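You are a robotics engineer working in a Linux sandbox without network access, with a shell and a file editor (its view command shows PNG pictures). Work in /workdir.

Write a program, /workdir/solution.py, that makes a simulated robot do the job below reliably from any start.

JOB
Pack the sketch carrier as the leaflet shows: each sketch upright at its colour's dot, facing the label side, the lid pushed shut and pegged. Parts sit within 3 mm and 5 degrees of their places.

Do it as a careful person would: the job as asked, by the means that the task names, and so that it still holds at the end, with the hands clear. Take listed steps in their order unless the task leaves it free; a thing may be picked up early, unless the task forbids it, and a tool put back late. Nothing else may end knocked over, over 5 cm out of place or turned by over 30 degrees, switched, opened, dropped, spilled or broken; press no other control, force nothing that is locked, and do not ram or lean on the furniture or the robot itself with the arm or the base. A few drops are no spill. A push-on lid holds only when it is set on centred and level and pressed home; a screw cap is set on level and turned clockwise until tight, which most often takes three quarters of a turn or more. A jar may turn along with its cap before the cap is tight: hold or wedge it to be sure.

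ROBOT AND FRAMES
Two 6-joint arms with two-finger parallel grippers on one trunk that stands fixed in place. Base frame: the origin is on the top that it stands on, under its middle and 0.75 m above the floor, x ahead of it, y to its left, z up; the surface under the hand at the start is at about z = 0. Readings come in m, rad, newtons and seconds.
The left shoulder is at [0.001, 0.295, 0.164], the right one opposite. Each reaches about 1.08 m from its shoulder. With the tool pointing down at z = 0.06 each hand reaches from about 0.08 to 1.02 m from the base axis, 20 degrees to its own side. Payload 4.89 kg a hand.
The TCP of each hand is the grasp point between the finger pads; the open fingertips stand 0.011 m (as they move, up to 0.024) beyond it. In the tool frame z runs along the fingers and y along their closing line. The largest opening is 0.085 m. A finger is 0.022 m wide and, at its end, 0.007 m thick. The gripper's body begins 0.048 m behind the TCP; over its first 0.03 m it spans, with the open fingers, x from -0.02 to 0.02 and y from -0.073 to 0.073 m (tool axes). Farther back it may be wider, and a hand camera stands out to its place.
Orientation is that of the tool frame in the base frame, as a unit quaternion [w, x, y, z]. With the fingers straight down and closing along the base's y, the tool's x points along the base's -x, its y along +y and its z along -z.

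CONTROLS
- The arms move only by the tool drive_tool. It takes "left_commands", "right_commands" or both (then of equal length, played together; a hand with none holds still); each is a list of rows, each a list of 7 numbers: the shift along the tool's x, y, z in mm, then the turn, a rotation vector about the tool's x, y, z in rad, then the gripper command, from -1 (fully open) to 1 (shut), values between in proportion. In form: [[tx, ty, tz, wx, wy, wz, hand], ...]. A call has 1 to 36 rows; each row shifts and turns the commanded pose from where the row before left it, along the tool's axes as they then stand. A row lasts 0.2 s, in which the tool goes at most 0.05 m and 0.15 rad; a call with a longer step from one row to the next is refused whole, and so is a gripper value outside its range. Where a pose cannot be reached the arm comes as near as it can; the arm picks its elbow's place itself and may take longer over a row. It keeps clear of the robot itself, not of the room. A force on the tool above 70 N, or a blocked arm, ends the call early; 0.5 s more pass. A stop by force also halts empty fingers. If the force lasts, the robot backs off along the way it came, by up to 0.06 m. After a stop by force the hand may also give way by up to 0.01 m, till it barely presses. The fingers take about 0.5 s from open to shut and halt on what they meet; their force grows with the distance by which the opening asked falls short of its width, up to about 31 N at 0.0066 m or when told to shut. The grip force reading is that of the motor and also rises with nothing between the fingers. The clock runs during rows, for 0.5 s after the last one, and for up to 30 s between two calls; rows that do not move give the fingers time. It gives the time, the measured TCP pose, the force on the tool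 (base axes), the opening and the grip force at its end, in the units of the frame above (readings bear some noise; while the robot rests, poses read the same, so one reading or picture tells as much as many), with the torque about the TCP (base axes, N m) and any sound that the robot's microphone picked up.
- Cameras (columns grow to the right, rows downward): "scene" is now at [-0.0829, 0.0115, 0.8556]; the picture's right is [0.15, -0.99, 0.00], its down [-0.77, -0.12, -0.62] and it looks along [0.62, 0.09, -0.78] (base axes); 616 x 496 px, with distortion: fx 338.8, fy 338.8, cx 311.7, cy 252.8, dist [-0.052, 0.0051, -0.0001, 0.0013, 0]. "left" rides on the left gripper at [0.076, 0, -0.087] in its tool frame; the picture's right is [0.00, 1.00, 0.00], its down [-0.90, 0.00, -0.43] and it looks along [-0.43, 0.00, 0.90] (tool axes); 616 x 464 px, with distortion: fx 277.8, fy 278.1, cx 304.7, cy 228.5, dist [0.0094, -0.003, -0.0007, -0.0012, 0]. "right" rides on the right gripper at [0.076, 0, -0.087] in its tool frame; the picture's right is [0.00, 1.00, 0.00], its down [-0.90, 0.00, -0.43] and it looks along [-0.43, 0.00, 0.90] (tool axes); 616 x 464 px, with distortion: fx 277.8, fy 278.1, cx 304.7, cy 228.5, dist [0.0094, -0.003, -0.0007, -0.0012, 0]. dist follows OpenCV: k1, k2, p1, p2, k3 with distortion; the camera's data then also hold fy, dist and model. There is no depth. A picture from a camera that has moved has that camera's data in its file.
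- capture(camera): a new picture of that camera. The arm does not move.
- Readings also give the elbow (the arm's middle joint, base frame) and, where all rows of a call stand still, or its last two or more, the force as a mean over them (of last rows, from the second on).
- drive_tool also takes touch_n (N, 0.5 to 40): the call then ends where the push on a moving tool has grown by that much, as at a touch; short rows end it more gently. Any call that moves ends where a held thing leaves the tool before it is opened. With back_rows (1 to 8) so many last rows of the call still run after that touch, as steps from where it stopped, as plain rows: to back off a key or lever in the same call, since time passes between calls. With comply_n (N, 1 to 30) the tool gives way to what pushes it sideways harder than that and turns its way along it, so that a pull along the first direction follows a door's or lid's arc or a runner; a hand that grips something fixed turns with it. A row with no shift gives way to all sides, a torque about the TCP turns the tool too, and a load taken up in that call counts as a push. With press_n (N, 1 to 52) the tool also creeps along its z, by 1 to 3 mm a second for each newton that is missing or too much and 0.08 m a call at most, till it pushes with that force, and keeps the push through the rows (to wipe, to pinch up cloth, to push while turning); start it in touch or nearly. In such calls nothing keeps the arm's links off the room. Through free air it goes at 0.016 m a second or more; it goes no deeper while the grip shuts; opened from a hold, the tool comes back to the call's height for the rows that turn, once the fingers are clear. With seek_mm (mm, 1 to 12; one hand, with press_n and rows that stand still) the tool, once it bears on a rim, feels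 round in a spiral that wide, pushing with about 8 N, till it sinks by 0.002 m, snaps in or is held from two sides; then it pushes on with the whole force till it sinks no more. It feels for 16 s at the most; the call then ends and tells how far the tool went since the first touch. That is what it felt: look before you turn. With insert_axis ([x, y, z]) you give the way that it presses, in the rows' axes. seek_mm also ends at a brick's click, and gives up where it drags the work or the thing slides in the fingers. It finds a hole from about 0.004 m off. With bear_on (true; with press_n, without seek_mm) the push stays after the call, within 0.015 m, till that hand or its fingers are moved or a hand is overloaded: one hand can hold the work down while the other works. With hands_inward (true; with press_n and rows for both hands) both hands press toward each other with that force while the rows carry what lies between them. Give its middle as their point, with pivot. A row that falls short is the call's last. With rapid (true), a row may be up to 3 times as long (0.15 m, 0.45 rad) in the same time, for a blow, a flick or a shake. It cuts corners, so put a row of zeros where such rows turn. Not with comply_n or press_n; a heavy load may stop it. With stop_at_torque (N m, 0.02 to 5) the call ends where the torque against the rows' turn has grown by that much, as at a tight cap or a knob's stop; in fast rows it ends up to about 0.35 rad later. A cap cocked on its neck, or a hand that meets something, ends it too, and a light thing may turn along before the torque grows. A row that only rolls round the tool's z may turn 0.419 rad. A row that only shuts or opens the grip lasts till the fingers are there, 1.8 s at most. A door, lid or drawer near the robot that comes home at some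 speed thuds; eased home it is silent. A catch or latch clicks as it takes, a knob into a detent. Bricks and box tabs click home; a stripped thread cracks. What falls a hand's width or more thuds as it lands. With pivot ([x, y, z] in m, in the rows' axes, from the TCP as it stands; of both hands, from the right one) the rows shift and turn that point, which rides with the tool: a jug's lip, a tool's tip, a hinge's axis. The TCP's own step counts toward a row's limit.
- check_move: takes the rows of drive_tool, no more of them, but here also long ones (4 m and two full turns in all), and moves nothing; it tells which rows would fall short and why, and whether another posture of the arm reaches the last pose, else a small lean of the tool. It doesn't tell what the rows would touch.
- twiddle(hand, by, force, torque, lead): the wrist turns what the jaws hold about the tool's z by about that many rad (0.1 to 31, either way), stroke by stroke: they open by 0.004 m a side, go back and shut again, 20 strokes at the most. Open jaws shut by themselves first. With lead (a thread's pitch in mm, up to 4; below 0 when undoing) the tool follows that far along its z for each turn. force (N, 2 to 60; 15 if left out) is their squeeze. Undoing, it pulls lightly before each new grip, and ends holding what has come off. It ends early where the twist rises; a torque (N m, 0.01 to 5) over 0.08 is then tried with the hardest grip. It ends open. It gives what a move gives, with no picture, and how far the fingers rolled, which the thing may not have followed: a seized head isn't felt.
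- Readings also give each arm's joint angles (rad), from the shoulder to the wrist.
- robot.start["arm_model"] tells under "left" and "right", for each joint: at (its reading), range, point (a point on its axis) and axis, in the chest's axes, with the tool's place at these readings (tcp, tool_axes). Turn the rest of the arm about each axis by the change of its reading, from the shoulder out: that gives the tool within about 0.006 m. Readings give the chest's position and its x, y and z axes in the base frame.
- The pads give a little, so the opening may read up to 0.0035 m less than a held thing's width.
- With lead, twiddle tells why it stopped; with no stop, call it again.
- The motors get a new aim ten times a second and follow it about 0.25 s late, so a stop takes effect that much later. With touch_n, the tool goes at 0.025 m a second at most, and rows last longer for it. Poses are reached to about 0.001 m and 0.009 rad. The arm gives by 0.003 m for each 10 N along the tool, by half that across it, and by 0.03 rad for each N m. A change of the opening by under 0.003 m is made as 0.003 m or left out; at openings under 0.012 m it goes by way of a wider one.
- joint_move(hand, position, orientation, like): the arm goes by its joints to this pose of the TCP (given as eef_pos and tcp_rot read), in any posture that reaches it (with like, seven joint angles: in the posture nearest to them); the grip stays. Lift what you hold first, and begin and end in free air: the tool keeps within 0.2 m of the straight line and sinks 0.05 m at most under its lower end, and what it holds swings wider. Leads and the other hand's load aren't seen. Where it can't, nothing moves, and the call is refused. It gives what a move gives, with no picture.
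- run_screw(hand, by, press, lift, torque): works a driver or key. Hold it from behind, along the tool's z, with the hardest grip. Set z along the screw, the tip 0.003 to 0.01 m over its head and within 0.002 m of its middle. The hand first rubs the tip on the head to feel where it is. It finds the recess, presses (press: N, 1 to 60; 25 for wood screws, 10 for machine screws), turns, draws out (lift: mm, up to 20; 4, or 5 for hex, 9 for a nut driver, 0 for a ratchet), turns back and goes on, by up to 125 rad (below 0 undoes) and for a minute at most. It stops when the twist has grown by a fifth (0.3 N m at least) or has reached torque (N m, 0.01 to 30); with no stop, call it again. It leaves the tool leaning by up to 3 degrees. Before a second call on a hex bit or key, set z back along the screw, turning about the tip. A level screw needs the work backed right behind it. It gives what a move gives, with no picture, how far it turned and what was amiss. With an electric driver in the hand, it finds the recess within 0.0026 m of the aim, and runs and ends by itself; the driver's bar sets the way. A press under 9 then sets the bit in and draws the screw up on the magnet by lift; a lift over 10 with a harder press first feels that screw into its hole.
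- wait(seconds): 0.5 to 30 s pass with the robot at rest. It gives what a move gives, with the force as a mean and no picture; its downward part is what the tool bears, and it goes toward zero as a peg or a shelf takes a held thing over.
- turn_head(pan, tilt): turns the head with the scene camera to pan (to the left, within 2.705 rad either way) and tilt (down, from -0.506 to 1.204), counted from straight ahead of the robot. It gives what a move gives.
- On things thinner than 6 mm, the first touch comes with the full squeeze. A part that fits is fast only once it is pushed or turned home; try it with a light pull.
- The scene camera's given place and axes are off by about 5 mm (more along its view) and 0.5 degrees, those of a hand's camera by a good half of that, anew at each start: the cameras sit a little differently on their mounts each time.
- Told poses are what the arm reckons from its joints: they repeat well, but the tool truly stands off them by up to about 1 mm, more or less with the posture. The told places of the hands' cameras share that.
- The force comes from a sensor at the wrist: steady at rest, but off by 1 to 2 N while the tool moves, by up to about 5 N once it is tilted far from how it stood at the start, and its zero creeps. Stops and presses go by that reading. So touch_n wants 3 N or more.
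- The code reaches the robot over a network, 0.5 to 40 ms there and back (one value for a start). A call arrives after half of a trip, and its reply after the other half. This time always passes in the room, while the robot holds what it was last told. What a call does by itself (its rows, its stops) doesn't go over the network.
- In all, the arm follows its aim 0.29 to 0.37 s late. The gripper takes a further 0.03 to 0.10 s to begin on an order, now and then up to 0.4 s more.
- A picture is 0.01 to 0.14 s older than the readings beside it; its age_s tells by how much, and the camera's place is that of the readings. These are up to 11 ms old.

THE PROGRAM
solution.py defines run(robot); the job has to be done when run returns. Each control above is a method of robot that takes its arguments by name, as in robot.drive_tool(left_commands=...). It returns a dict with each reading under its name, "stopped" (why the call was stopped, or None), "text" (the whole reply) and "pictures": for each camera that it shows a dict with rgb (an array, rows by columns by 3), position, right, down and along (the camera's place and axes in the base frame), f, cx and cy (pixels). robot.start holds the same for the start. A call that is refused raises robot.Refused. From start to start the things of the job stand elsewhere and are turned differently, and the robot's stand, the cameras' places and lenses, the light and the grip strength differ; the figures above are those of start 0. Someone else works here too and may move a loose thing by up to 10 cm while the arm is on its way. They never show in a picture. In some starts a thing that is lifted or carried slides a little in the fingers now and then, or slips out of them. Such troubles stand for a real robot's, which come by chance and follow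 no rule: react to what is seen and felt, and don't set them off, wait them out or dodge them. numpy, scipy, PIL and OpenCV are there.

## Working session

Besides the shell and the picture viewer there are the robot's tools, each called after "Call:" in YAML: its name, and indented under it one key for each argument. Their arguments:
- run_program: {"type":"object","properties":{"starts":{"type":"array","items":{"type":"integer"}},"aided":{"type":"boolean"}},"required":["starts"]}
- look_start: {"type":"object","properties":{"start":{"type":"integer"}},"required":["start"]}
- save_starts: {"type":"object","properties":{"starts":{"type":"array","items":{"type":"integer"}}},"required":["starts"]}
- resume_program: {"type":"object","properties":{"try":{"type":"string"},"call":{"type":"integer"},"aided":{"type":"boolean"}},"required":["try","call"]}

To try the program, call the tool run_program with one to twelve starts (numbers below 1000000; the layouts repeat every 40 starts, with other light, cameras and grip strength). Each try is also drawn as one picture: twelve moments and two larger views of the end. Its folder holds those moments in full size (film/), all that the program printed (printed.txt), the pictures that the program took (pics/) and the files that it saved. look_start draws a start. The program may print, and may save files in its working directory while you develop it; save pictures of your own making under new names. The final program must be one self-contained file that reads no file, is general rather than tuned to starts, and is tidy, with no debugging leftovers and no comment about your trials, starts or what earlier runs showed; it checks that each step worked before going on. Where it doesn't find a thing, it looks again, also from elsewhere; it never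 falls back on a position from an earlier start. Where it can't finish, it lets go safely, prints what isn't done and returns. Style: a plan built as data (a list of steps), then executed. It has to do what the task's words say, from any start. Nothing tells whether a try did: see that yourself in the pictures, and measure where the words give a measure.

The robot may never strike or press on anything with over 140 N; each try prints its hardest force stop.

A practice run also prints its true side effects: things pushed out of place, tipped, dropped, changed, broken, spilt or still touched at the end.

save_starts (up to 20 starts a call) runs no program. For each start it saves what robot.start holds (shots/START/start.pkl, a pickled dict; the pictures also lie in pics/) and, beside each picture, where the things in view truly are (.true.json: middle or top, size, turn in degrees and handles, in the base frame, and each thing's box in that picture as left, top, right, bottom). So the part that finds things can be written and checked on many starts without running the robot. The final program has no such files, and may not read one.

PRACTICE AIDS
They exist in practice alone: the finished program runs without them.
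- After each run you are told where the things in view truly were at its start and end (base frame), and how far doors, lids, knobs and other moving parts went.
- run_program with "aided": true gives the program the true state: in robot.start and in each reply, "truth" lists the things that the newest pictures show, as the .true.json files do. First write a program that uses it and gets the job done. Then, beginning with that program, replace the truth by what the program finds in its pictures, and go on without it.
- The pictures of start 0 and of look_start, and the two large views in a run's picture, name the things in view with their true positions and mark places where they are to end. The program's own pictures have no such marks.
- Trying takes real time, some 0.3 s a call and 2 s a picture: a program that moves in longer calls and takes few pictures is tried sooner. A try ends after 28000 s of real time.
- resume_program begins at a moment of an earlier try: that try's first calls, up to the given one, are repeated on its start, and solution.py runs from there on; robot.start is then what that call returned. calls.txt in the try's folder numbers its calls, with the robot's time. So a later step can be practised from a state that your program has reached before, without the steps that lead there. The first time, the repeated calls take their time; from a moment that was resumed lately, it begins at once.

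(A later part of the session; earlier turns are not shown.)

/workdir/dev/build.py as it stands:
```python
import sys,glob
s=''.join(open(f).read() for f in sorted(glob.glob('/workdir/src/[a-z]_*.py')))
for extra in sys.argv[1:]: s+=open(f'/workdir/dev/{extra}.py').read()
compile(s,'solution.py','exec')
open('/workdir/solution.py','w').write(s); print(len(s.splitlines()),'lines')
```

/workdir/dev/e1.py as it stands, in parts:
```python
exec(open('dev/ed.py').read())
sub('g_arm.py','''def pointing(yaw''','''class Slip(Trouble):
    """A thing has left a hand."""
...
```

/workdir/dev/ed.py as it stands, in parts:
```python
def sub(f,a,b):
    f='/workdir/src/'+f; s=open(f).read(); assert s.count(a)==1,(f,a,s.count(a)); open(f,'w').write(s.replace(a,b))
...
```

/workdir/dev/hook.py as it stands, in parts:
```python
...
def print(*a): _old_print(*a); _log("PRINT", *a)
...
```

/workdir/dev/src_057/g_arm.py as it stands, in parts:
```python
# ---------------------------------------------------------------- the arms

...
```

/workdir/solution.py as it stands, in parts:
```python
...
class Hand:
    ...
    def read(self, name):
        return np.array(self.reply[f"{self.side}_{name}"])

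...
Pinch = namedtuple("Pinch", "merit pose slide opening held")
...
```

```bash
cd /workdir; cat src/m_lidpeg.py
```

```text
# ---------------------------------------------------------------- shutting the lid

LID_GRIP_HEIGHT = 0.005
MOUTH_Y = 0.0715
BACKSTOP = Pose([0, -0.094, 0.085], pointing(-90, 45))


def lid_grips():
    return [Pose(UP * LID_GRIP_HEIGHT, pointing(yaw)) for yaw in (0, 180)]


def lid_at(front, lift=0.0):
    """The lid in line with its groove and its front edge at that y, in the carrier's frame."""
    return Pose([0, front - LID_FRONT, LID_SHUT.origin[2] + lift])


def lid_spots(job):
    """Rough poses of the lid: where it was seen before, then from ever more pictures."""
    for lid in itertools.chain([job.lid], (find_lid(view, job.on_carrier) for view in job.overviews())):
        if lid is not None and not job.on_carrier(lid.origin):
            yield lid


def locate_lid(job, hand):
    """The lid's pose and the grip for it; the hand ends right above that grip."""
    for lid in lid_spots(job):
        job.use(hand)
        for _ in range(4):
            grips = [grip for grip in lid_grips() if hand.reaches((lid * grip).raised(0.12), lid * grip, job.carrier * lid_at(DOT_Y, 0.1) * grip)]
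            if not grips:
                break
            before, lid = lid, find_lid(hand.look_from((lid * grips[0]).raised(0.12), opening=0.04), job.on_carrier)
            if lid is None:
                break
            if np.linalg.norm(lid.origin - before.origin) < 0.008 and abs(wrapped(lid.yaw - before.yaw)) < 10:
                return lid, grips[0]
    raise Trouble("it doesn't show")


def brace_carrier(job, hand):
    """Sets open fingers behind the carrier, which would slide away from a push."""
    hand.travel(job.carrier * BACKSTOP.shifted([0, -0.02, 0]), opening=0.085)
    hand.move(job.carrier * BACKSTOP, step=0.003, touch=4)


def unbrace_carrier(job, hand):
    hand.move(job.carrier * BACKSTOP.shifted([0, -0.03, 0.01]), step=0.015)
    hand.park()


def enter_groove(job, hand, grip):
    """Feels for the rail with the lid's front edge and slides it a little way in; gives the height found, or None."""
    def tool_at(front, lift):
        return job.carrier * lid_at(front, lift) * grip

    hand.move(tool_at(MOUTH_Y, 0.016), step=0.02)
    if not hand.move(tool_at(MOUTH_Y, -0.006), step=0.0015, touch=3):
        return None
    found = hand.pose.origin[2] - tool_at(MOUTH_Y, 0).origin[2]
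    for lift in found + np.array([0.0, 0.0007, -0.0007, 0.0014]):
        hand.move(tool_at(MOUTH_Y, lift), step=0.003, still=1)
        if not hand.move(tool_at(0.04, lift), step=0.003, touch=8):
            return lift
    return None


def lid_in_groove(job, hand):
    """The lid's pose in the carrier's frame, or None if it is not in its groove."""
    for yaw in (0, 20):
        view = job.watch_carrier(hand, Pose([0, 0.04, 0.23], pointing(yaw)), opening=0.04)
        lid = find_lid_in_groove(view, job.carrier)
        if lid is not None:
            return job.carrier.inverse() * lid
    return None


def in_line(lid):
    return lid is not None and abs(lid.origin[0]) < 0.0016


def is_shut(lid):
    return in_line(lid) and lid.origin[1] - LID_SHUT.origin[1] < 0.002


def take_lid(job, hand):
    lid, grip = locate_lid(job, hand)
    hand.take(lid * grip, 2 * HANDLE_HALF[1])
    hand.lift()
    return grip


def draw_lid_out(job, hand, lid):
    """Takes a lid that lies askew on the carrier and draws it back off the rail."""
    grip = lid_grips()[0]
    hand.take(job.carrier * lid * grip, 2 * HANDLE_HALF[1])
    hand.move(hand.aim.shifted(job.carrier.axes[:, 1] * (lid_at(0.095).origin[1] - lid.origin[1])), step=0.008)
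    hand.picked_at = hand.aim.shifted(job.carrier.axes[:, 1] * 0.01).at_height(BOARD_Z + HANDLE_HEIGHT + LID_GRIP_HEIGHT)
    return grip


def slide_lid_in(job, hand, helper, grip):
    """Slides the held lid into its groove, almost to the end."""
    hover = lid_at(0.095, 0.035) * grip
    hand.travel(job.carrier * hover)
    brace_carrier(job, helper)
    for across in (0, 0.0012, -0.0012):
        view = job.watch_carrier(hand, hover)
        hand.check_grip()
        held = Pose([across, 0, 0]) * held_lid(view, hand.pose * grip.inverse()).inverse() * hand.pose
        lift = enter_groove(job, hand, held)
        if lift is not None:
            hand.picked_at = None
            hand.move(job.carrier * LID_SHUT.shifted([0, 0.008, lift]) * held, step=0.005, touch=14)
            return hand.move(opening=0.04, still=3)
        hand.move(job.carrier * lid_at(0.095, 0.02) * grip, step=0.005)
    raise Trouble("it doesn't go into its groove")


def push_lid_home(job, hand):
    """Pushes the handle with one of the open fingers that stand round it, till the lid stops."""
    toward_rail = job.carrier.axes[:, 1]
    travel = (hand.aim.origin - (job.carrier * LID_SHUT).origin) @ toward_rail + 0.011
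    if not hand.move(hand.aim.shifted(-toward_rail * (travel - 0.003)), step=0.005, touch=14):
        hand.move(hand.aim.shifted(-toward_rail * 0.015), step=0.002, touch=12)
    hand.move(hand.aim.shifted(toward_rail * 0.006), hand.aim.shifted(toward_rail * 0.006).raised(0.03), step=0.01)


def shut_lid(job):
    hand, helper = job.left, job.right
    lid = None if job.first_go("lid") else lid_in_groove(job, job.use(hand))
    if not is_shut(lid):
        if in_line(lid):
            brace_carrier(job, helper)
            hand.reach_for(job.carrier * lid * lid_grips()[0])
        else:
            slide_lid_in(job, hand, helper, take_lid(job, hand) if lid is None else draw_lid_out(job, hand, lid))
        push_lid_home(job, hand)
        unbrace_carrier(job, helper)
        if not is_shut(lid_in_groove(job, hand)):
            raise Trouble("it isn't shut")
    job.lid = job.carrier * LID_SHUT


# ---------------------------------------------------------------- pegging the lid

PEG_DEPTH, PEG_PLAY, PEG_OPENING = 0.0175, 0.010, 0.03
PEG_SEARCH = [(0.13, -0.08, 90, 0.36), (0.13, -0.05, -90, 0.36), (0.1, -0.22, 90, 0.36), (0.0, 0.0, 90, 0.36), (0.13, 0.12, -90, 0.36),
              (-0.08, -0.15, 0, 0.4), (-0.08, 0.18, -45, 0.4), (0.05, -0.4, 90, 0.4), (0.05, 0.33, -90, 0.4), (-0.15, 0.0, 180, 0.36)]


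def peg_hand(job, point):
    return job.use(job.hand_for(point - [0, 0.11, 0]))


def peg_spots(job):
    """Rough poses of the peg, from pictures of ever more of the space round the carrier."""
    for x, y, yaw, distance in PEG_SEARCH:
        point = job.carrier.origin + [x, y, 0.03]
        hand = peg_hand(job, point)
        pose = hand.vantage(point, yaw, distance, above=0.2)
        if hand.reaches(pose):
            yield from (peg for peg, _ in find_peg(hand.look_from(pose, opening=PEG_OPENING), point, 0.2, job.floor_at)[:2])


def sight_peg(job, hand, peg):
    """The peg's pose from two close looks across each other; or None."""
    earlier = []
    for yaw in job.carrier.yaw + np.array([90, 0, 165, -90, 135, 45, -45, -135]):
        pose = hand.vantage(peg.origin, yaw, 0.26)
        line = np.linspace(peg.origin, (pose * hand.camera).origin, 20)
        blocked = peg.origin[2] < RAIL_Z and any(job.on_carrier(point) and point[2] < RIM_Z + 0.02 for point in line)
        if blocked or any(not 70 < abs(wrapped(yaw - before)) < 140 for before, _ in earlier) or not hand.reaches(pose):
            continue
        view = hand.look_from(pose, opening=PEG_OPENING)
        job.socket = find_socket(view, peg.origin) or job.socket
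        for peg, outline in find_peg(view, peg.origin, 0.14, job.floor_at)[:1]:
            for _, sighting in earlier:
                miss, fitted = fit_any_peg([sighting, (view, outline)], job.floor_at(view, outline.mean(0)))
                if miss < 0.0013:
                    return fitted
            earlier = [(yaw, (view, outline))]
    return None


def points_away(held):
    """Whether a peg held like this can go into its hole: its pin points away from the hand."""
    return held.axes[2, 2] < -0.6


def peg_holds(job, peg):
    """Upright frames on the peg, and its width along their y: across its head and, if it lies, from end to end."""
    if abs(peg.axes[2, 2]) > 0.9:
        return [(flat_pose(0, 0, job.carrier.yaw + yaw).shifted(peg.origin), 2 * PEG_RADIUS) for yaw in range(-135, 181, 45)]
    ends = [(flat_pose(0, 0, heading(peg.axes[:, 2]) + yaw).shifted(peg.point(-UP * PEG_RADIUS)), PEG_LENGTH) for yaw in (90, -90)]
    return ends + [(Pose(peg.origin, about("z", heading(peg.axes[:, 2]) + yaw) @ about("x", roll)), 2 * PEG_RADIUS)
                   for yaw in (0, 180) for roll in (0, 15, -15)]


def peg_grasps(job, peg):
    """Grasps on the peg that keep the gripper off what it rests on and off the things round it."""
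    obstacles, floor = obstacle_points(job, None, peg.origin), peg.point(PEG_SURFACE)[:, 2].min()
    for (frame, width), tilt, shift in itertools.product(peg_holds(job, peg), (0, 12, -12, 24, -24, 45, -45), (0, 0.0035, -0.0035, 0.007, -0.007)):
        grasp, opening = frame * Pose(np.zeros(3), pointing(0, tilt)) * Pose([shift, 0, -PEG_DEPTH]), width + PEG_PLAY
        short = max(0, *((gripper_corners(grasp, gap)[:, 2].min() - floor - 0.0007) / grasp.axes[2, 2] for gap in (width, opening)))
        grasp = grasp.backed(short)
        room = min(0.012, *(clearance(obstacles, grasp.backed(back), opening) for back in (0, 0.05, 0.1)))
        if short < 0.004 and room > -0.002:
            held = grasp.inverse() * peg
            awkward = short + 0.5 * abs(shift) + 0.0003 * abs(tilt - 1) + 0.000005 * abs(wrapped(frame.yaw - 90)) + 0.1 * width
            yield Pinch(room + 10 * min(room - 0.003, 0) + 0.028 * points_away(held) - awkward - drawback(job, grasp), grasp, opening, held)


def peg_bed(job, hand, grasp):
    """A pose in which the hand lays the held peg beside the carrier, head outward, or lets it topple if its pin is up; or None."""
    obstacles, pitch = obstacle_points(job, None, job.carrier.origin), -120 if grasp.held.axes[2, 2] > 0.6 else 90
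    for aside, turn in itertools.product((0.14 * hand.outward, 0.19, -0.18), (0, 20, -20)):
        place = job.carrier.origin + [-0.015, aside, BOARD_Z + PEG_RADIUS]
        lying = Pose(place, about("z", 90 * np.sign(aside) + turn) @ about("y", pitch))
        pose = min((lying * flat_pose(0, 0, roll) * grasp.held.inverse() for roll in range(0, 360, 3)), key=lambda pose: pose.axes[2, 2])
        if pose.axes[2, 2] > -0.6:
            break
        if clearance(obstacles, pose, grasp.opening) > 0.003 and hand.reaches(pose):
            return pose
    return None


def peg_grasp(job, hand, peg):
    """The best grasp from which the peg can go into its hole, or be laid down for such a grasp; or None."""
    for grasp in best_first(peg_grasps(job, peg), 100):
        if hand.reaches(grasp.pose.backed(0.1), grasp.pose) and (points_away(grasp.held) or peg_bed(job, hand, grasp) is not None):
            return grasp
    return None


def locate_peg(job):
    """A hand that stands ready to take the peg, and its grasp."""
    for peg in peg_spots(job):
        for _ in range(3):
            hand = peg_hand(job, peg.origin)
            peg = sight_peg(job, hand, peg)
            grasp = None if peg is None else peg_grasp(job, hand, peg)
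            if grasp is None:
                break
            if peg_shows(hand.look_from(grasp.pose.backed(0.1), grasp.pose, opening=grasp.opening), peg, 0.004):
                return hand, grasp
    raise Trouble("it doesn't show where it can be taken")


def lay_peg_down(job, hand, grasp):
    bed = peg_bed(job, hand, grasp)
    if bed is None:
        raise Trouble("it can't be laid down")
    hand.travel(bed.raised(0.015))
    hand.move(bed.raised(-0.003), step=0.002, touch=3)
    hand.release(grasp.opening, 0.03)


def take_peg(job):
    """Gives the hand that has the peg, and the peg's pose in its frame."""
    for _ in range(3):
        hand, grasp = locate_peg(job)
        job.tried.append(grasp.pose)
        hand.take(grasp.pose, grasp.opening - PEG_PLAY)
        job.tried.pop()
        hand.lift()
        if points_away(grasp.held):
            return hand, grasp.held
        lay_peg_down(job, hand, grasp)
    raise Trouble("it can't be turned upright")


def peg_seat(job, hand, held):
    """A pose of the hand in which the held peg is home and the gripper is clear of the carrier."""
    obstacles = np.r_[carrier_points(job), handle_points(job.carrier * LID_SHUT)]
    tilt = np.degrees(np.arctan2(held.axes[0, 2], -held.axes[2, 2]))
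    turns = [pointing(yaw, tilt) for yaw in (90, -90, 0, 45, -45, 135, -135, 180)]
    seats = [job.carrier * Pose(PEG_HOME.origin - axes @ held.origin, axes) for axes in turns]
    for seat in sorted(seats, key=lambda seat: round(drawback(job, seat), 3)):
        if clearance(obstacles, seat.raised(0.01), PEG_OPENING) > 0.003 and hand.reaches(seat.raised(0.05), seat):
            return seat
    raise Trouble("the hand cannot bring it to its hole")


def insert_peg(job, hand, held):
    """Lowers the peg till it goes into the hole."""
    job.watch_carrier(hand, Pose([0, 0.075, 0.215], pointing(90)))
    seat = peg_seat(job, hand, held)
    hand.travel(seat.raised(0.05), seat)
    tries = [radius * np.array([np.sin(angle), -np.cos(angle), 0]) for radius, count in [(0, 1), (0.0017, 6), (0.0033, 10)]
             for angle in np.linspace(0, 2 * np.pi, count, endpoint=False)]
    for offset in tries:
        hand.check_grip()
        goal = seat.shifted(offset)
        hand.move(goal.raised(0.03), step=0.015, still=1)
        hand.move(goal.raised(-0.003), step=0.002, touch=9)
        if hand.pose.origin[2] < goal.origin[2] + 0.0125:
            return hand.release(PEG_OPENING, 0.03)
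        hand.move(goal.raised(0.03), step=0.01)
    raise Trouble("it doesn't go into its hole")


def peg_is_home(job, hand):
    view = job.watch_carrier(hand, Pose([0, 0.06, 0.21], pointing(90)))
    return peg_shows(view, job.carrier * PEG_HOME, 0.003)


def peg_lid(job):
    if job.first_go("peg") or not peg_is_home(job, job.use(job.right)):
        hand, held = take_peg(job)
        insert_peg(job, hand, held)
        if not peg_is_home(job, hand):
            raise Trouble("it isn't in its hole")
```

```bash
cd /workdir; python3 - <<'E'
exec(open('dev/ed.py').read())
sub('m_lidpeg.py','yield Pinch(room + 10','yield Grasp(room + 10')
sub('m_lidpeg.py','''(-0.15, 0.0, 180, 0.36)]
''','''(-0.15, 0.0, 180, 0.36)]
Grasp = namedtuple("Grasp", "merit pose opening held")
''')
sub('g_arm.py','# ---------------------------------------------------------------- the arms','# ---------------------------------------------------------------- the arms') 
E
python3 dev/build.py; cat > dev/lint.py <<'E'
import ast,builtins,symtable,inspect,re
s=open('/workdir/solution.py').read(); g={}; exec(compile(s,'s','exec'),g)
def walk(t):
    for sy in t.get_symbols():
        if sy.is_global() and sy.is_referenced() and sy.get_name() not in g and not hasattr(builtins,sy.get_name()): print('undefined',t.get_name(),sy.get_name())
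        if t.get_type()=='function' and sy.is_local() and not sy.is_referenced() and sy.get_name() not in ('_','self') and not any(sy.get_name() in [x.get_name() for x in c.get_symbols()] for c in t.get_children()): print('unused local',t.get_name(),sy.get_name())
    for c in t.get_children(): walk(c)
walk(symtable.symtable(s,'s','exec'))
tree=ast.parse(s)
meths={}
for c in tree.body:
    if isinstance(c,ast.ClassDef):
        for f in c.body:
            if isinstance(f,ast.FunctionDef) and inspect.isfunction(vars(g[c.name]).get(f.name)): meths.setdefault(f.name,[]).append(vars(g[c.name])[f.name])
for n in ast.walk(tree):
    if isinstance(n,ast.Call) and not any(isinstance(a,ast.Starred) for a in n.args) and all(k.arg for k in n.keywords):
        kw={k.arg:0 for k in n.keywords}
        if isinstance(n.func,ast.Name) and n.func.id in g and (getattr(g[n.func.id],'__module__','') in (None,'builtins','__main__') ):
            try: inspect.signature(g[n.func.id]).bind(*n.args,**kw)
            except TypeError as e: print(n.lineno,n.func.id,e)
            except ValueError: pass
        elif isinstance(n.func,ast.Attribute) and n.func.attr in meths:
            ok=False
            for m in meths[n.func.attr]:
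                try: inspect.signature(m).bind(0,*n.args,**kw); ok=True
                except TypeError: pass
            if not ok: print(n.lineno,n.func.attr)
for obj in ('job','hand','helper','other','view','arm'):
    for a in sorted(set(re.findall(r'\b'+obj+r'\.(\w+)',s))):
        if not re.search(r'def '+a+r'\b|self\.'+a+r'\b',s): print('attr',obj,a)
E
python3 dev/lint.py; grep -n -B3 "^# -----" solution.py | grep -v "^--$" | awk -F'[-:]' '{print}' | cut -c1-90 | head -70
```

```text
2136 lines
undefined top radius
undefined top z
undefined top angle
unused local painted hue
unused local painted saturation
unused local genexpr .0
unused local genexpr .0
unused local genexpr .0
unused local find_leaflet side
unused local find_leaflet edges
unused local find_leaflet sharpness
unused local genexpr .0
unused local genexpr .0
unused local find_in_carrier name
unused local painted points
unused local painted blur
unused local find_held face
unused local genexpr .0
unused local genexpr .0
unused local genexpr .0
unused local genexpr .0
unused local plate_evidence along
unused local genexpr .0
unused local misses surface
unused local find_peg floor_at
unused local peg_shows freedom
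unused local genexpr .0
unused local genexpr .0
unused local genexpr .0
unused local genexpr .0
unused local facing point
unused local facing distance
unused local facing yaw
unused local facing tilt
unused local genexpr .0
unused local genexpr .0
unused local gripper_points tool
unused local genexpr .0
unused local gripper_corners middles
unused local gripper_corners halves
unused local sight_in_carrier hand
unused local fallen_spots lost_at
unused local fallen_spots midway
unused local genexpr .0
unused local genexpr .0
unused local genexpr .0
unused local genexpr .0
unused local genexpr .0
unused local genexpr .0
unused local genexpr .0
unused local drags yaw
unused local genexpr .0
unused local genexpr .0
unused local genexpr .0
unused local genexpr .0
unused local genexpr .0
unused local genexpr .0
unused local peg_holds job
unused local genexpr .0
unused local genexpr .0
unused local genexpr .0
unused local peg_seat tilt
unused local genexpr .0
unused local genexpr .0
unused local genexpr .0
unused local genexpr .0
40-FINGERS_DOWN = np.diag([-1.0, 1.0, -1.0])
41-
42-
43:# ---------------------------------------------------------------- geometry
107-    return Pose([x, y, z], about("z", yaw))
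108-
109-
110:# ---------------------------------------------------------------- pictures
272-    return pose, np.mean(np.clip(2 * sharp / faint, 0, 1) * (strength[:, 1] >= 0.8 * s
273-
274-
275:# ---------------------------------------------------------------- finding the carrier
380-    return fit.x[:7], flat_pose(*fit.x[7:]), np.percentile(np.abs(fit.fun[7:]), 90)
381-
382-
383:# ---------------------------------------------------------------- finding the leaflet
400-    scores = np.array([view.sample(view.project(places[:, None] + edges @ turn.T), sha
401-    turn, place = np.unravel_index(scores.argmax(), scores.shape)
402-    return Pose(places[place], turns[turn])
403:# ---------------------------------------------------------------- finding the sketche
690-    return moved(max(fits, key=lambda fit: fit[0])[1])
691-
692-
693:# ---------------------------------------------------------------- finding the lid
772-    return lid if share > 0.3 else None
773-
774-
775:# ---------------------------------------------------------------- finding the peg
862-    uneven = np.sqrt(np.maximum(mean(red ** 2, 5, 9) - top ** 2, 0))
863-    score = np.minimum(top - mean(red, 0, 2) - 3 * uneven, mean(red - blue, 5, 9))
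864-    return next((Pose(points[tuple(place)]) for place in peaks(score, 0.45, 1)), None)
865:# ---------------------------------------------------------------- the arms
1133-        self.park()
1134-
1135-
1136:# ---------------------------------------------------------------- the job
1230-    job.carrier, job.board = carrier, carrier * Pose(BOARD_MIDDLE)
1231-
1232-
1233:# ---------------------------------------------------------------- keeping clear of t
1305-    return (corners[:, 2] - BOARD_Z * (job.inset(corners) > -0.004)).min()
1306-
1307-
1308:# ---------------------------------------------------------------- packing a sketch
1441-    job.packed.add(name)
1442-
1443-
1444:# ---------------------------------------------------------------- picking up a falle
1775-    raise Trouble("it can't be turned upright")
1776-
1777-
1778:# ---------------------------------------------------------------- shutting the lid
1918-    job.lid = job.carrier * LID_SHUT
1919-
1920-
1921:# ---------------------------------------------------------------- pegging the lid
2090-            raise Trouble("it isn't in its hole")
2091-
2092-
2093:# ---------------------------------------------------------------- the plan
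```

```bash
cd /workdir; for f in d_sketch g_arm; do head -c 2 src/$f.py | od -c | head -1; printf '\n\n' | cat - src/$f.py > /tmp/x && cp /tmp/x src/$f.py; done; python3 dev/build.py hook; grep -c -P "^# -----" solution.py
```

```text
0000000   #    
0000000   #    
2225 lines
15
```

Call:
run_program:
  starts: [105,106,107,108]

```text
start 105: the program ran to its end; ended at 630 s after 473 calls; force stops 0; side effects: none; picture: runs/058_start105/film.png
truly, at the start (base frame, m): pink sea sketch middle [0.561, -0.22, 0.056], turned 90.0 degrees; yellow sea sketch middle [0.451, 0.355, 0.056], turned 90.0 degrees; blue sea sketch middle [0.451, -0.22, 0.056], turned 90.0 degrees; green sea sketch middle [0.561, 0.355, 0.056], turned 90.0 degrees; orange sea sketch middle [0.671, -0.22, 0.056], turned 90.0 degrees; purple sea sketch middle [0.671, 0.355, 0.056], turned 90.0 degrees; sliding lid middle [0.638, 0.186, 0.023], turned 90.0 degrees; locking peg middle [0.623, -0.132, 0.027], turned -102.0 degrees; sketch carrier middle [0.515, 0.006, 0.065], turned 90.0 degrees; sketch carrier work board middle [0.55, 0.05, 0.015], turned 90.0 degrees; sketch carrier leaflet middle [0.218, 0.014, 0.133], turned 80.0 degrees
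truly, at the end (base frame, m): pink sea sketch middle [0.572, -0.006, 0.062], turned 91.0 degrees; yellow sea sketch middle [0.551, -0.007, 0.062], turned 91.0 degrees; blue sea sketch middle [0.532, -0.007, 0.062], turned 91.0 degrees; green sea sketch middle [0.511, -0.006, 0.062], turned 91.0 degrees; orange sea sketch middle [0.491, -0.008, 0.062], turned 91.0 degrees; purple sea sketch middle [0.472, -0.007, 0.062], turned 91.0 degrees; sliding lid middle [0.522, 0.002, 0.122], turned 91.0 degrees; locking peg middle [0.521, 0.065, 0.113], turned -102.0 degrees
pack the yellow sketch: it slipped out of the left hand
pack the green sketch: it slipped out of the left hand
The carrier is packed, shut and pegged.

start 106: the program ran to its end; ended at 420 s after 325 calls; force stops 0; side effects: none; picture: runs/058_start106/film.png
truly, at the start (base frame, m): pink sea sketch middle [0.561, -0.27, 0.056], turned 90.0 degrees; yellow sea sketch middle [0.451, 0.305, 0.056], turned 90.0 degrees; blue sea sketch middle [0.451, -0.27, 0.056], turned 90.0 degrees; green sea sketch middle [0.561, 0.305, 0.056], turned 90.0 degrees; orange sea sketch middle [0.671, -0.27, 0.056], turned 90.0 degrees; purple sea sketch middle [0.671, 0.305, 0.056], turned 90.0 degrees; sliding lid middle [0.638, 0.136, 0.023], turned 90.0 degrees; locking peg middle [0.672, -0.155, 0.027], turned 59.0 degrees; sketch carrier middle [0.515, -0.044, 0.065], turned 90.0 degrees; sketch carrier work board middle [0.55, 0.0, 0.015], turned 90.0 degrees; sketch carrier leaflet middle [0.243, 0.094, 0.133], turned 92.0 degrees; blue t-shirt middle [0.508, -0.791, 0.01], its own corners (two of the hem, then the upper outer ends) [[0.708, -0.942, 0.002], [0.685, -0.63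, 0.002], [0.396, -0.579, 0.004], [0.411, -0.964, 0.001]], the middle of its top edge [0.4, -0.792, 0.002], 56% lying open
truly, at the end (base frame, m): pink sea sketch middle [0.568, -0.057, 0.062], turned 91.0 degrees; yellow sea sketch middle [0.548, -0.057, 0.062], turned 91.0 degrees; blue sea sketch middle [0.528, -0.058, 0.062], turned 91.0 degrees; green sea sketch middle [0.508, -0.058, 0.062], turned 91.0 degrees; orange sea sketch middle [0.488, -0.058, 0.062], turned 91.0 degrees; purple sea sketch middle [0.468, -0.058, 0.062], turned 91.0 degrees; sliding lid middle [0.518, -0.048, 0.122], turned 91.0 degrees; locking peg middle [0.518, 0.015, 0.113], turned 12.0 degrees; sketch carrier leaflet middle [0.243, 0.094, 0.133], turned 92.0 degrees
slide the lid shut: the fingers missed it
The carrier is packed, shut and pegged.

start 107: the program ran to its end; ended at 376 s after 295 calls; force stops 0; side effects: none; picture: runs/058_start107/film.png
truly, at the start (base frame, m): pink sea sketch middle [0.561, -0.17, 0.056], turned 90.0 degrees; yellow sea sketch middle [0.451, 0.405, 0.056], turned 90.0 degrees; blue sea sketch middle [0.451, -0.17, 0.056], turned 90.0 degrees; green sea sketch middle [0.561, 0.405, 0.056], turned 90.0 degrees; orange sea sketch middle [0.671, -0.17, 0.056], turned 90.0 degrees; purple sea sketch middle [0.671, 0.405, 0.056], turned 90.0 degrees; sliding lid middle [0.638, 0.236, 0.023], turned 90.0 degrees; locking peg middle [0.704, -0.011, 0.027], turned -67.0 degrees; sketch carrier middle [0.515, 0.056, 0.065], turned 90.0 degrees; sketch carrier work board middle [0.55, 0.1, 0.015], turned 90.0 degrees; sketch carrier leaflet middle [0.235, 0.152, 0.133], turned 93.0 degrees
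truly, at the end (base frame, m): pink sea sketch middle [0.572, 0.045, 0.062], turned 92.0 degrees; yellow sea sketch middle [0.552, 0.044, 0.062], turned 92.0 degrees; blue sea sketch middle [0.533, 0.043, 0.062], turned 92.0 degrees; green sea sketch middle [0.513, 0.043, 0.062], turned 92.0 degrees; orange sea sketch middle [0.492, 0.042, 0.062], turned 92.0 degrees; purple sea sketch middle [0.473, 0.041, 0.062], turned 92.0 degrees; sliding lid middle [0.522, 0.053, 0.122], turned 92.0 degrees; locking peg middle [0.52, 0.116, 0.113], turned -67.0 degrees; sketch carrier leaflet middle [0.246, 0.153, 0.133], turned 91.0 degrees
The carrier is packed, shut and pegged.

start 108: the program ran to its end; ended at 409 s after 316 calls; force stops 0; side effects: none; picture: runs/058_start108/film.png
truly, at the start (base frame, m): pink sea sketch middle [0.611, -0.22, 0.056], turned 90.0 degrees; yellow sea sketch middle [0.501, 0.355, 0.056], turned 90.0 degrees; blue sea sketch middle [0.501, -0.22, 0.056], turned 90.0 degrees; green sea sketch middle [0.611, 0.355, 0.056], turned 90.0 degrees; orange sea sketch middle [0.721, -0.22, 0.056], turned 90.0 degrees; purple sea sketch middle [0.721, 0.355, 0.056], turned 90.0 degrees; sliding lid middle [0.68, 0.19, 0.023], turned 13.0 degrees; locking peg middle [0.652, -0.121, 0.027], turned 130.0 degrees; sketch carrier leaflet middle [0.291, 0.034, 0.133], turned 91.0 degrees; sketch carrier middle [0.565, 0.006, 0.065], turned 90.0 degrees; sketch carrier work board middle [0.6, 0.05, 0.015], turned 90.0 degrees
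truly, at the end (base frame, m): pink sea sketch middle [0.624, -0.005, 0.062], turned 92.0 degrees; yellow sea sketch middle [0.603, -0.006, 0.062], turned 92.0 degrees; blue sea sketch middle [0.584, -0.006, 0.062], turned 92.0 degrees; green sea sketch middle [0.563, -0.007, 0.062], turned 92.0 degrees; orange sea sketch middle [0.544, -0.008, 0.062], turned 92.0 degrees; purple sea sketch middle [0.524, -0.009, 0.062], turned 92.0 degrees; sliding lid middle [0.573, 0.003, 0.122], turned 92.0 degrees; locking peg middle [0.571, 0.066, 0.113], turned 130.0 degrees; sketch carrier leaflet middle [0.291, 0.034, 0.133], turned 91.0 degrees
slide the lid shut: it slipped out of the left hand
The carrier is packed, shut and pegged.
```

```bash
cd /workdir; grep -h "PRINT" runs/058_*/log.txt
```

```text
PRINT pack the yellow sketch: it slipped out of the left hand
PRINT pack the green sketch: it slipped out of the left hand
PRINT The carrier is packed, shut and pegged.
PRINT slide the lid shut: the fingers missed it
PRINT The carrier is packed, shut and pegged.
PRINT The carrier is packed, shut and pegged.
PRINT slide the lid shut: it slipped out of the left hand
PRINT The carrier is packed, shut and pegged.
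```

View /workdir/runs/058_start105/film.png

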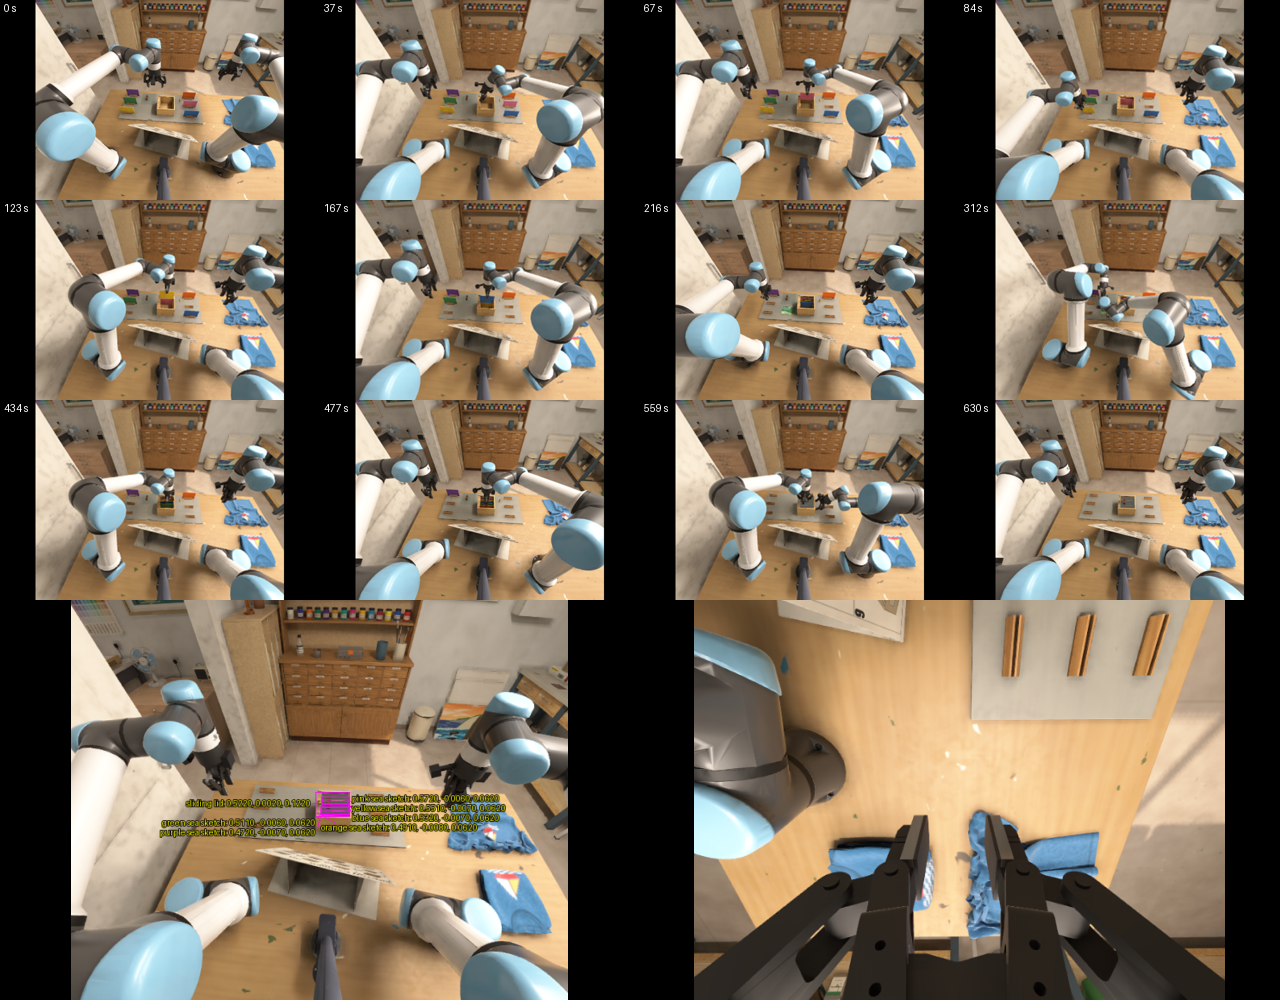

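```bash
cd /workdir; rm -rf dev/src_058; cp -r src dev/src_058; python3 dev/build.py; grep -n "#" solution.py | grep -v "# -----" | cut -c1-170; sed -n '/finding the leaflet/,/finding the sketches/p' solution.py
```

```text
2140 lines
12:# Sizes of the parts, in metres. Places on the carrier are in its own frame:
13:# the origin is under its middle, x points to the label, y to the rail with the dots.
27:# A paint is a list of (lowest hue, highest hue, least saturation), hues in degrees.
28:# slot: place along the carrier; tint: log ratio of the dot's colour to that of the wood.
384:# It leans on an easel between the robot and the board, where the arms have to spare it.
406:# A sketch's frame has its origin in its middle, x out of the painted face and z to the picture's top.
696:# The lid's frame has its origin on top of the handle, x along the handle and y toward the peg hole.
778:# The peg's frame has its origin in the middle of the head, and z away from the pin.
1449:# Its edges are counted in quarter turns from the picture's top.
1452:# The tool's slant against the sketch, how deep the fingers come in, and how far they then slide in under a low edge.
# ---------------------------------------------------------------- finding the leaflet
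# It leans on an easel between the robot and the board, where the arms have to spare it.

LEAFLET_SHEET = Pose([0.018, 0, 0.135], about("y", -30))
LEAFLET_HALF = np.array([0, 0.21, 0.15])
EASEL_BACK = np.array([-0.0965, 0, 0.002])


def find_leaflet(view, near):
    """The easel's pose, from the edges of its base and the leaflet's top edge."""
    side, top = LEAFLET_HALF * [0, 1, 0], LEAFLET_SHEET.point(LEAFLET_HALF * UP)
    lines = [(middle - side, middle + side) for middle in (EASEL_BACK, top)]
    lines += [(corner, corner + [0.14, 0, 0]) for corner in lines[0]]
    edges = np.concatenate([np.linspace(*line, 12) for line in lines])
    sharpness = np.minimum(np.linalg.norm(np.dstack(np.gradient(logged(view.softened), axis=(0, 1))), axis=2), 0.1)
    places = near + np.mgrid[-0.07:0.07:0.003, -0.2:0.2:0.004, 0:1].reshape(3, -1).T
    turns = [about("z", yaw) for yaw in range(-20, 21)]
    scores = np.array([view.sample(view.project(places[:, None] + edges @ turn.T), sharpness).mean(1) for turn in turns])
    turn, place = np.unravel_index(scores.argmax(), scores.shape)
    return Pose(places[place], turns[turn])


# ---------------------------------------------------------------- finding the sketches
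```

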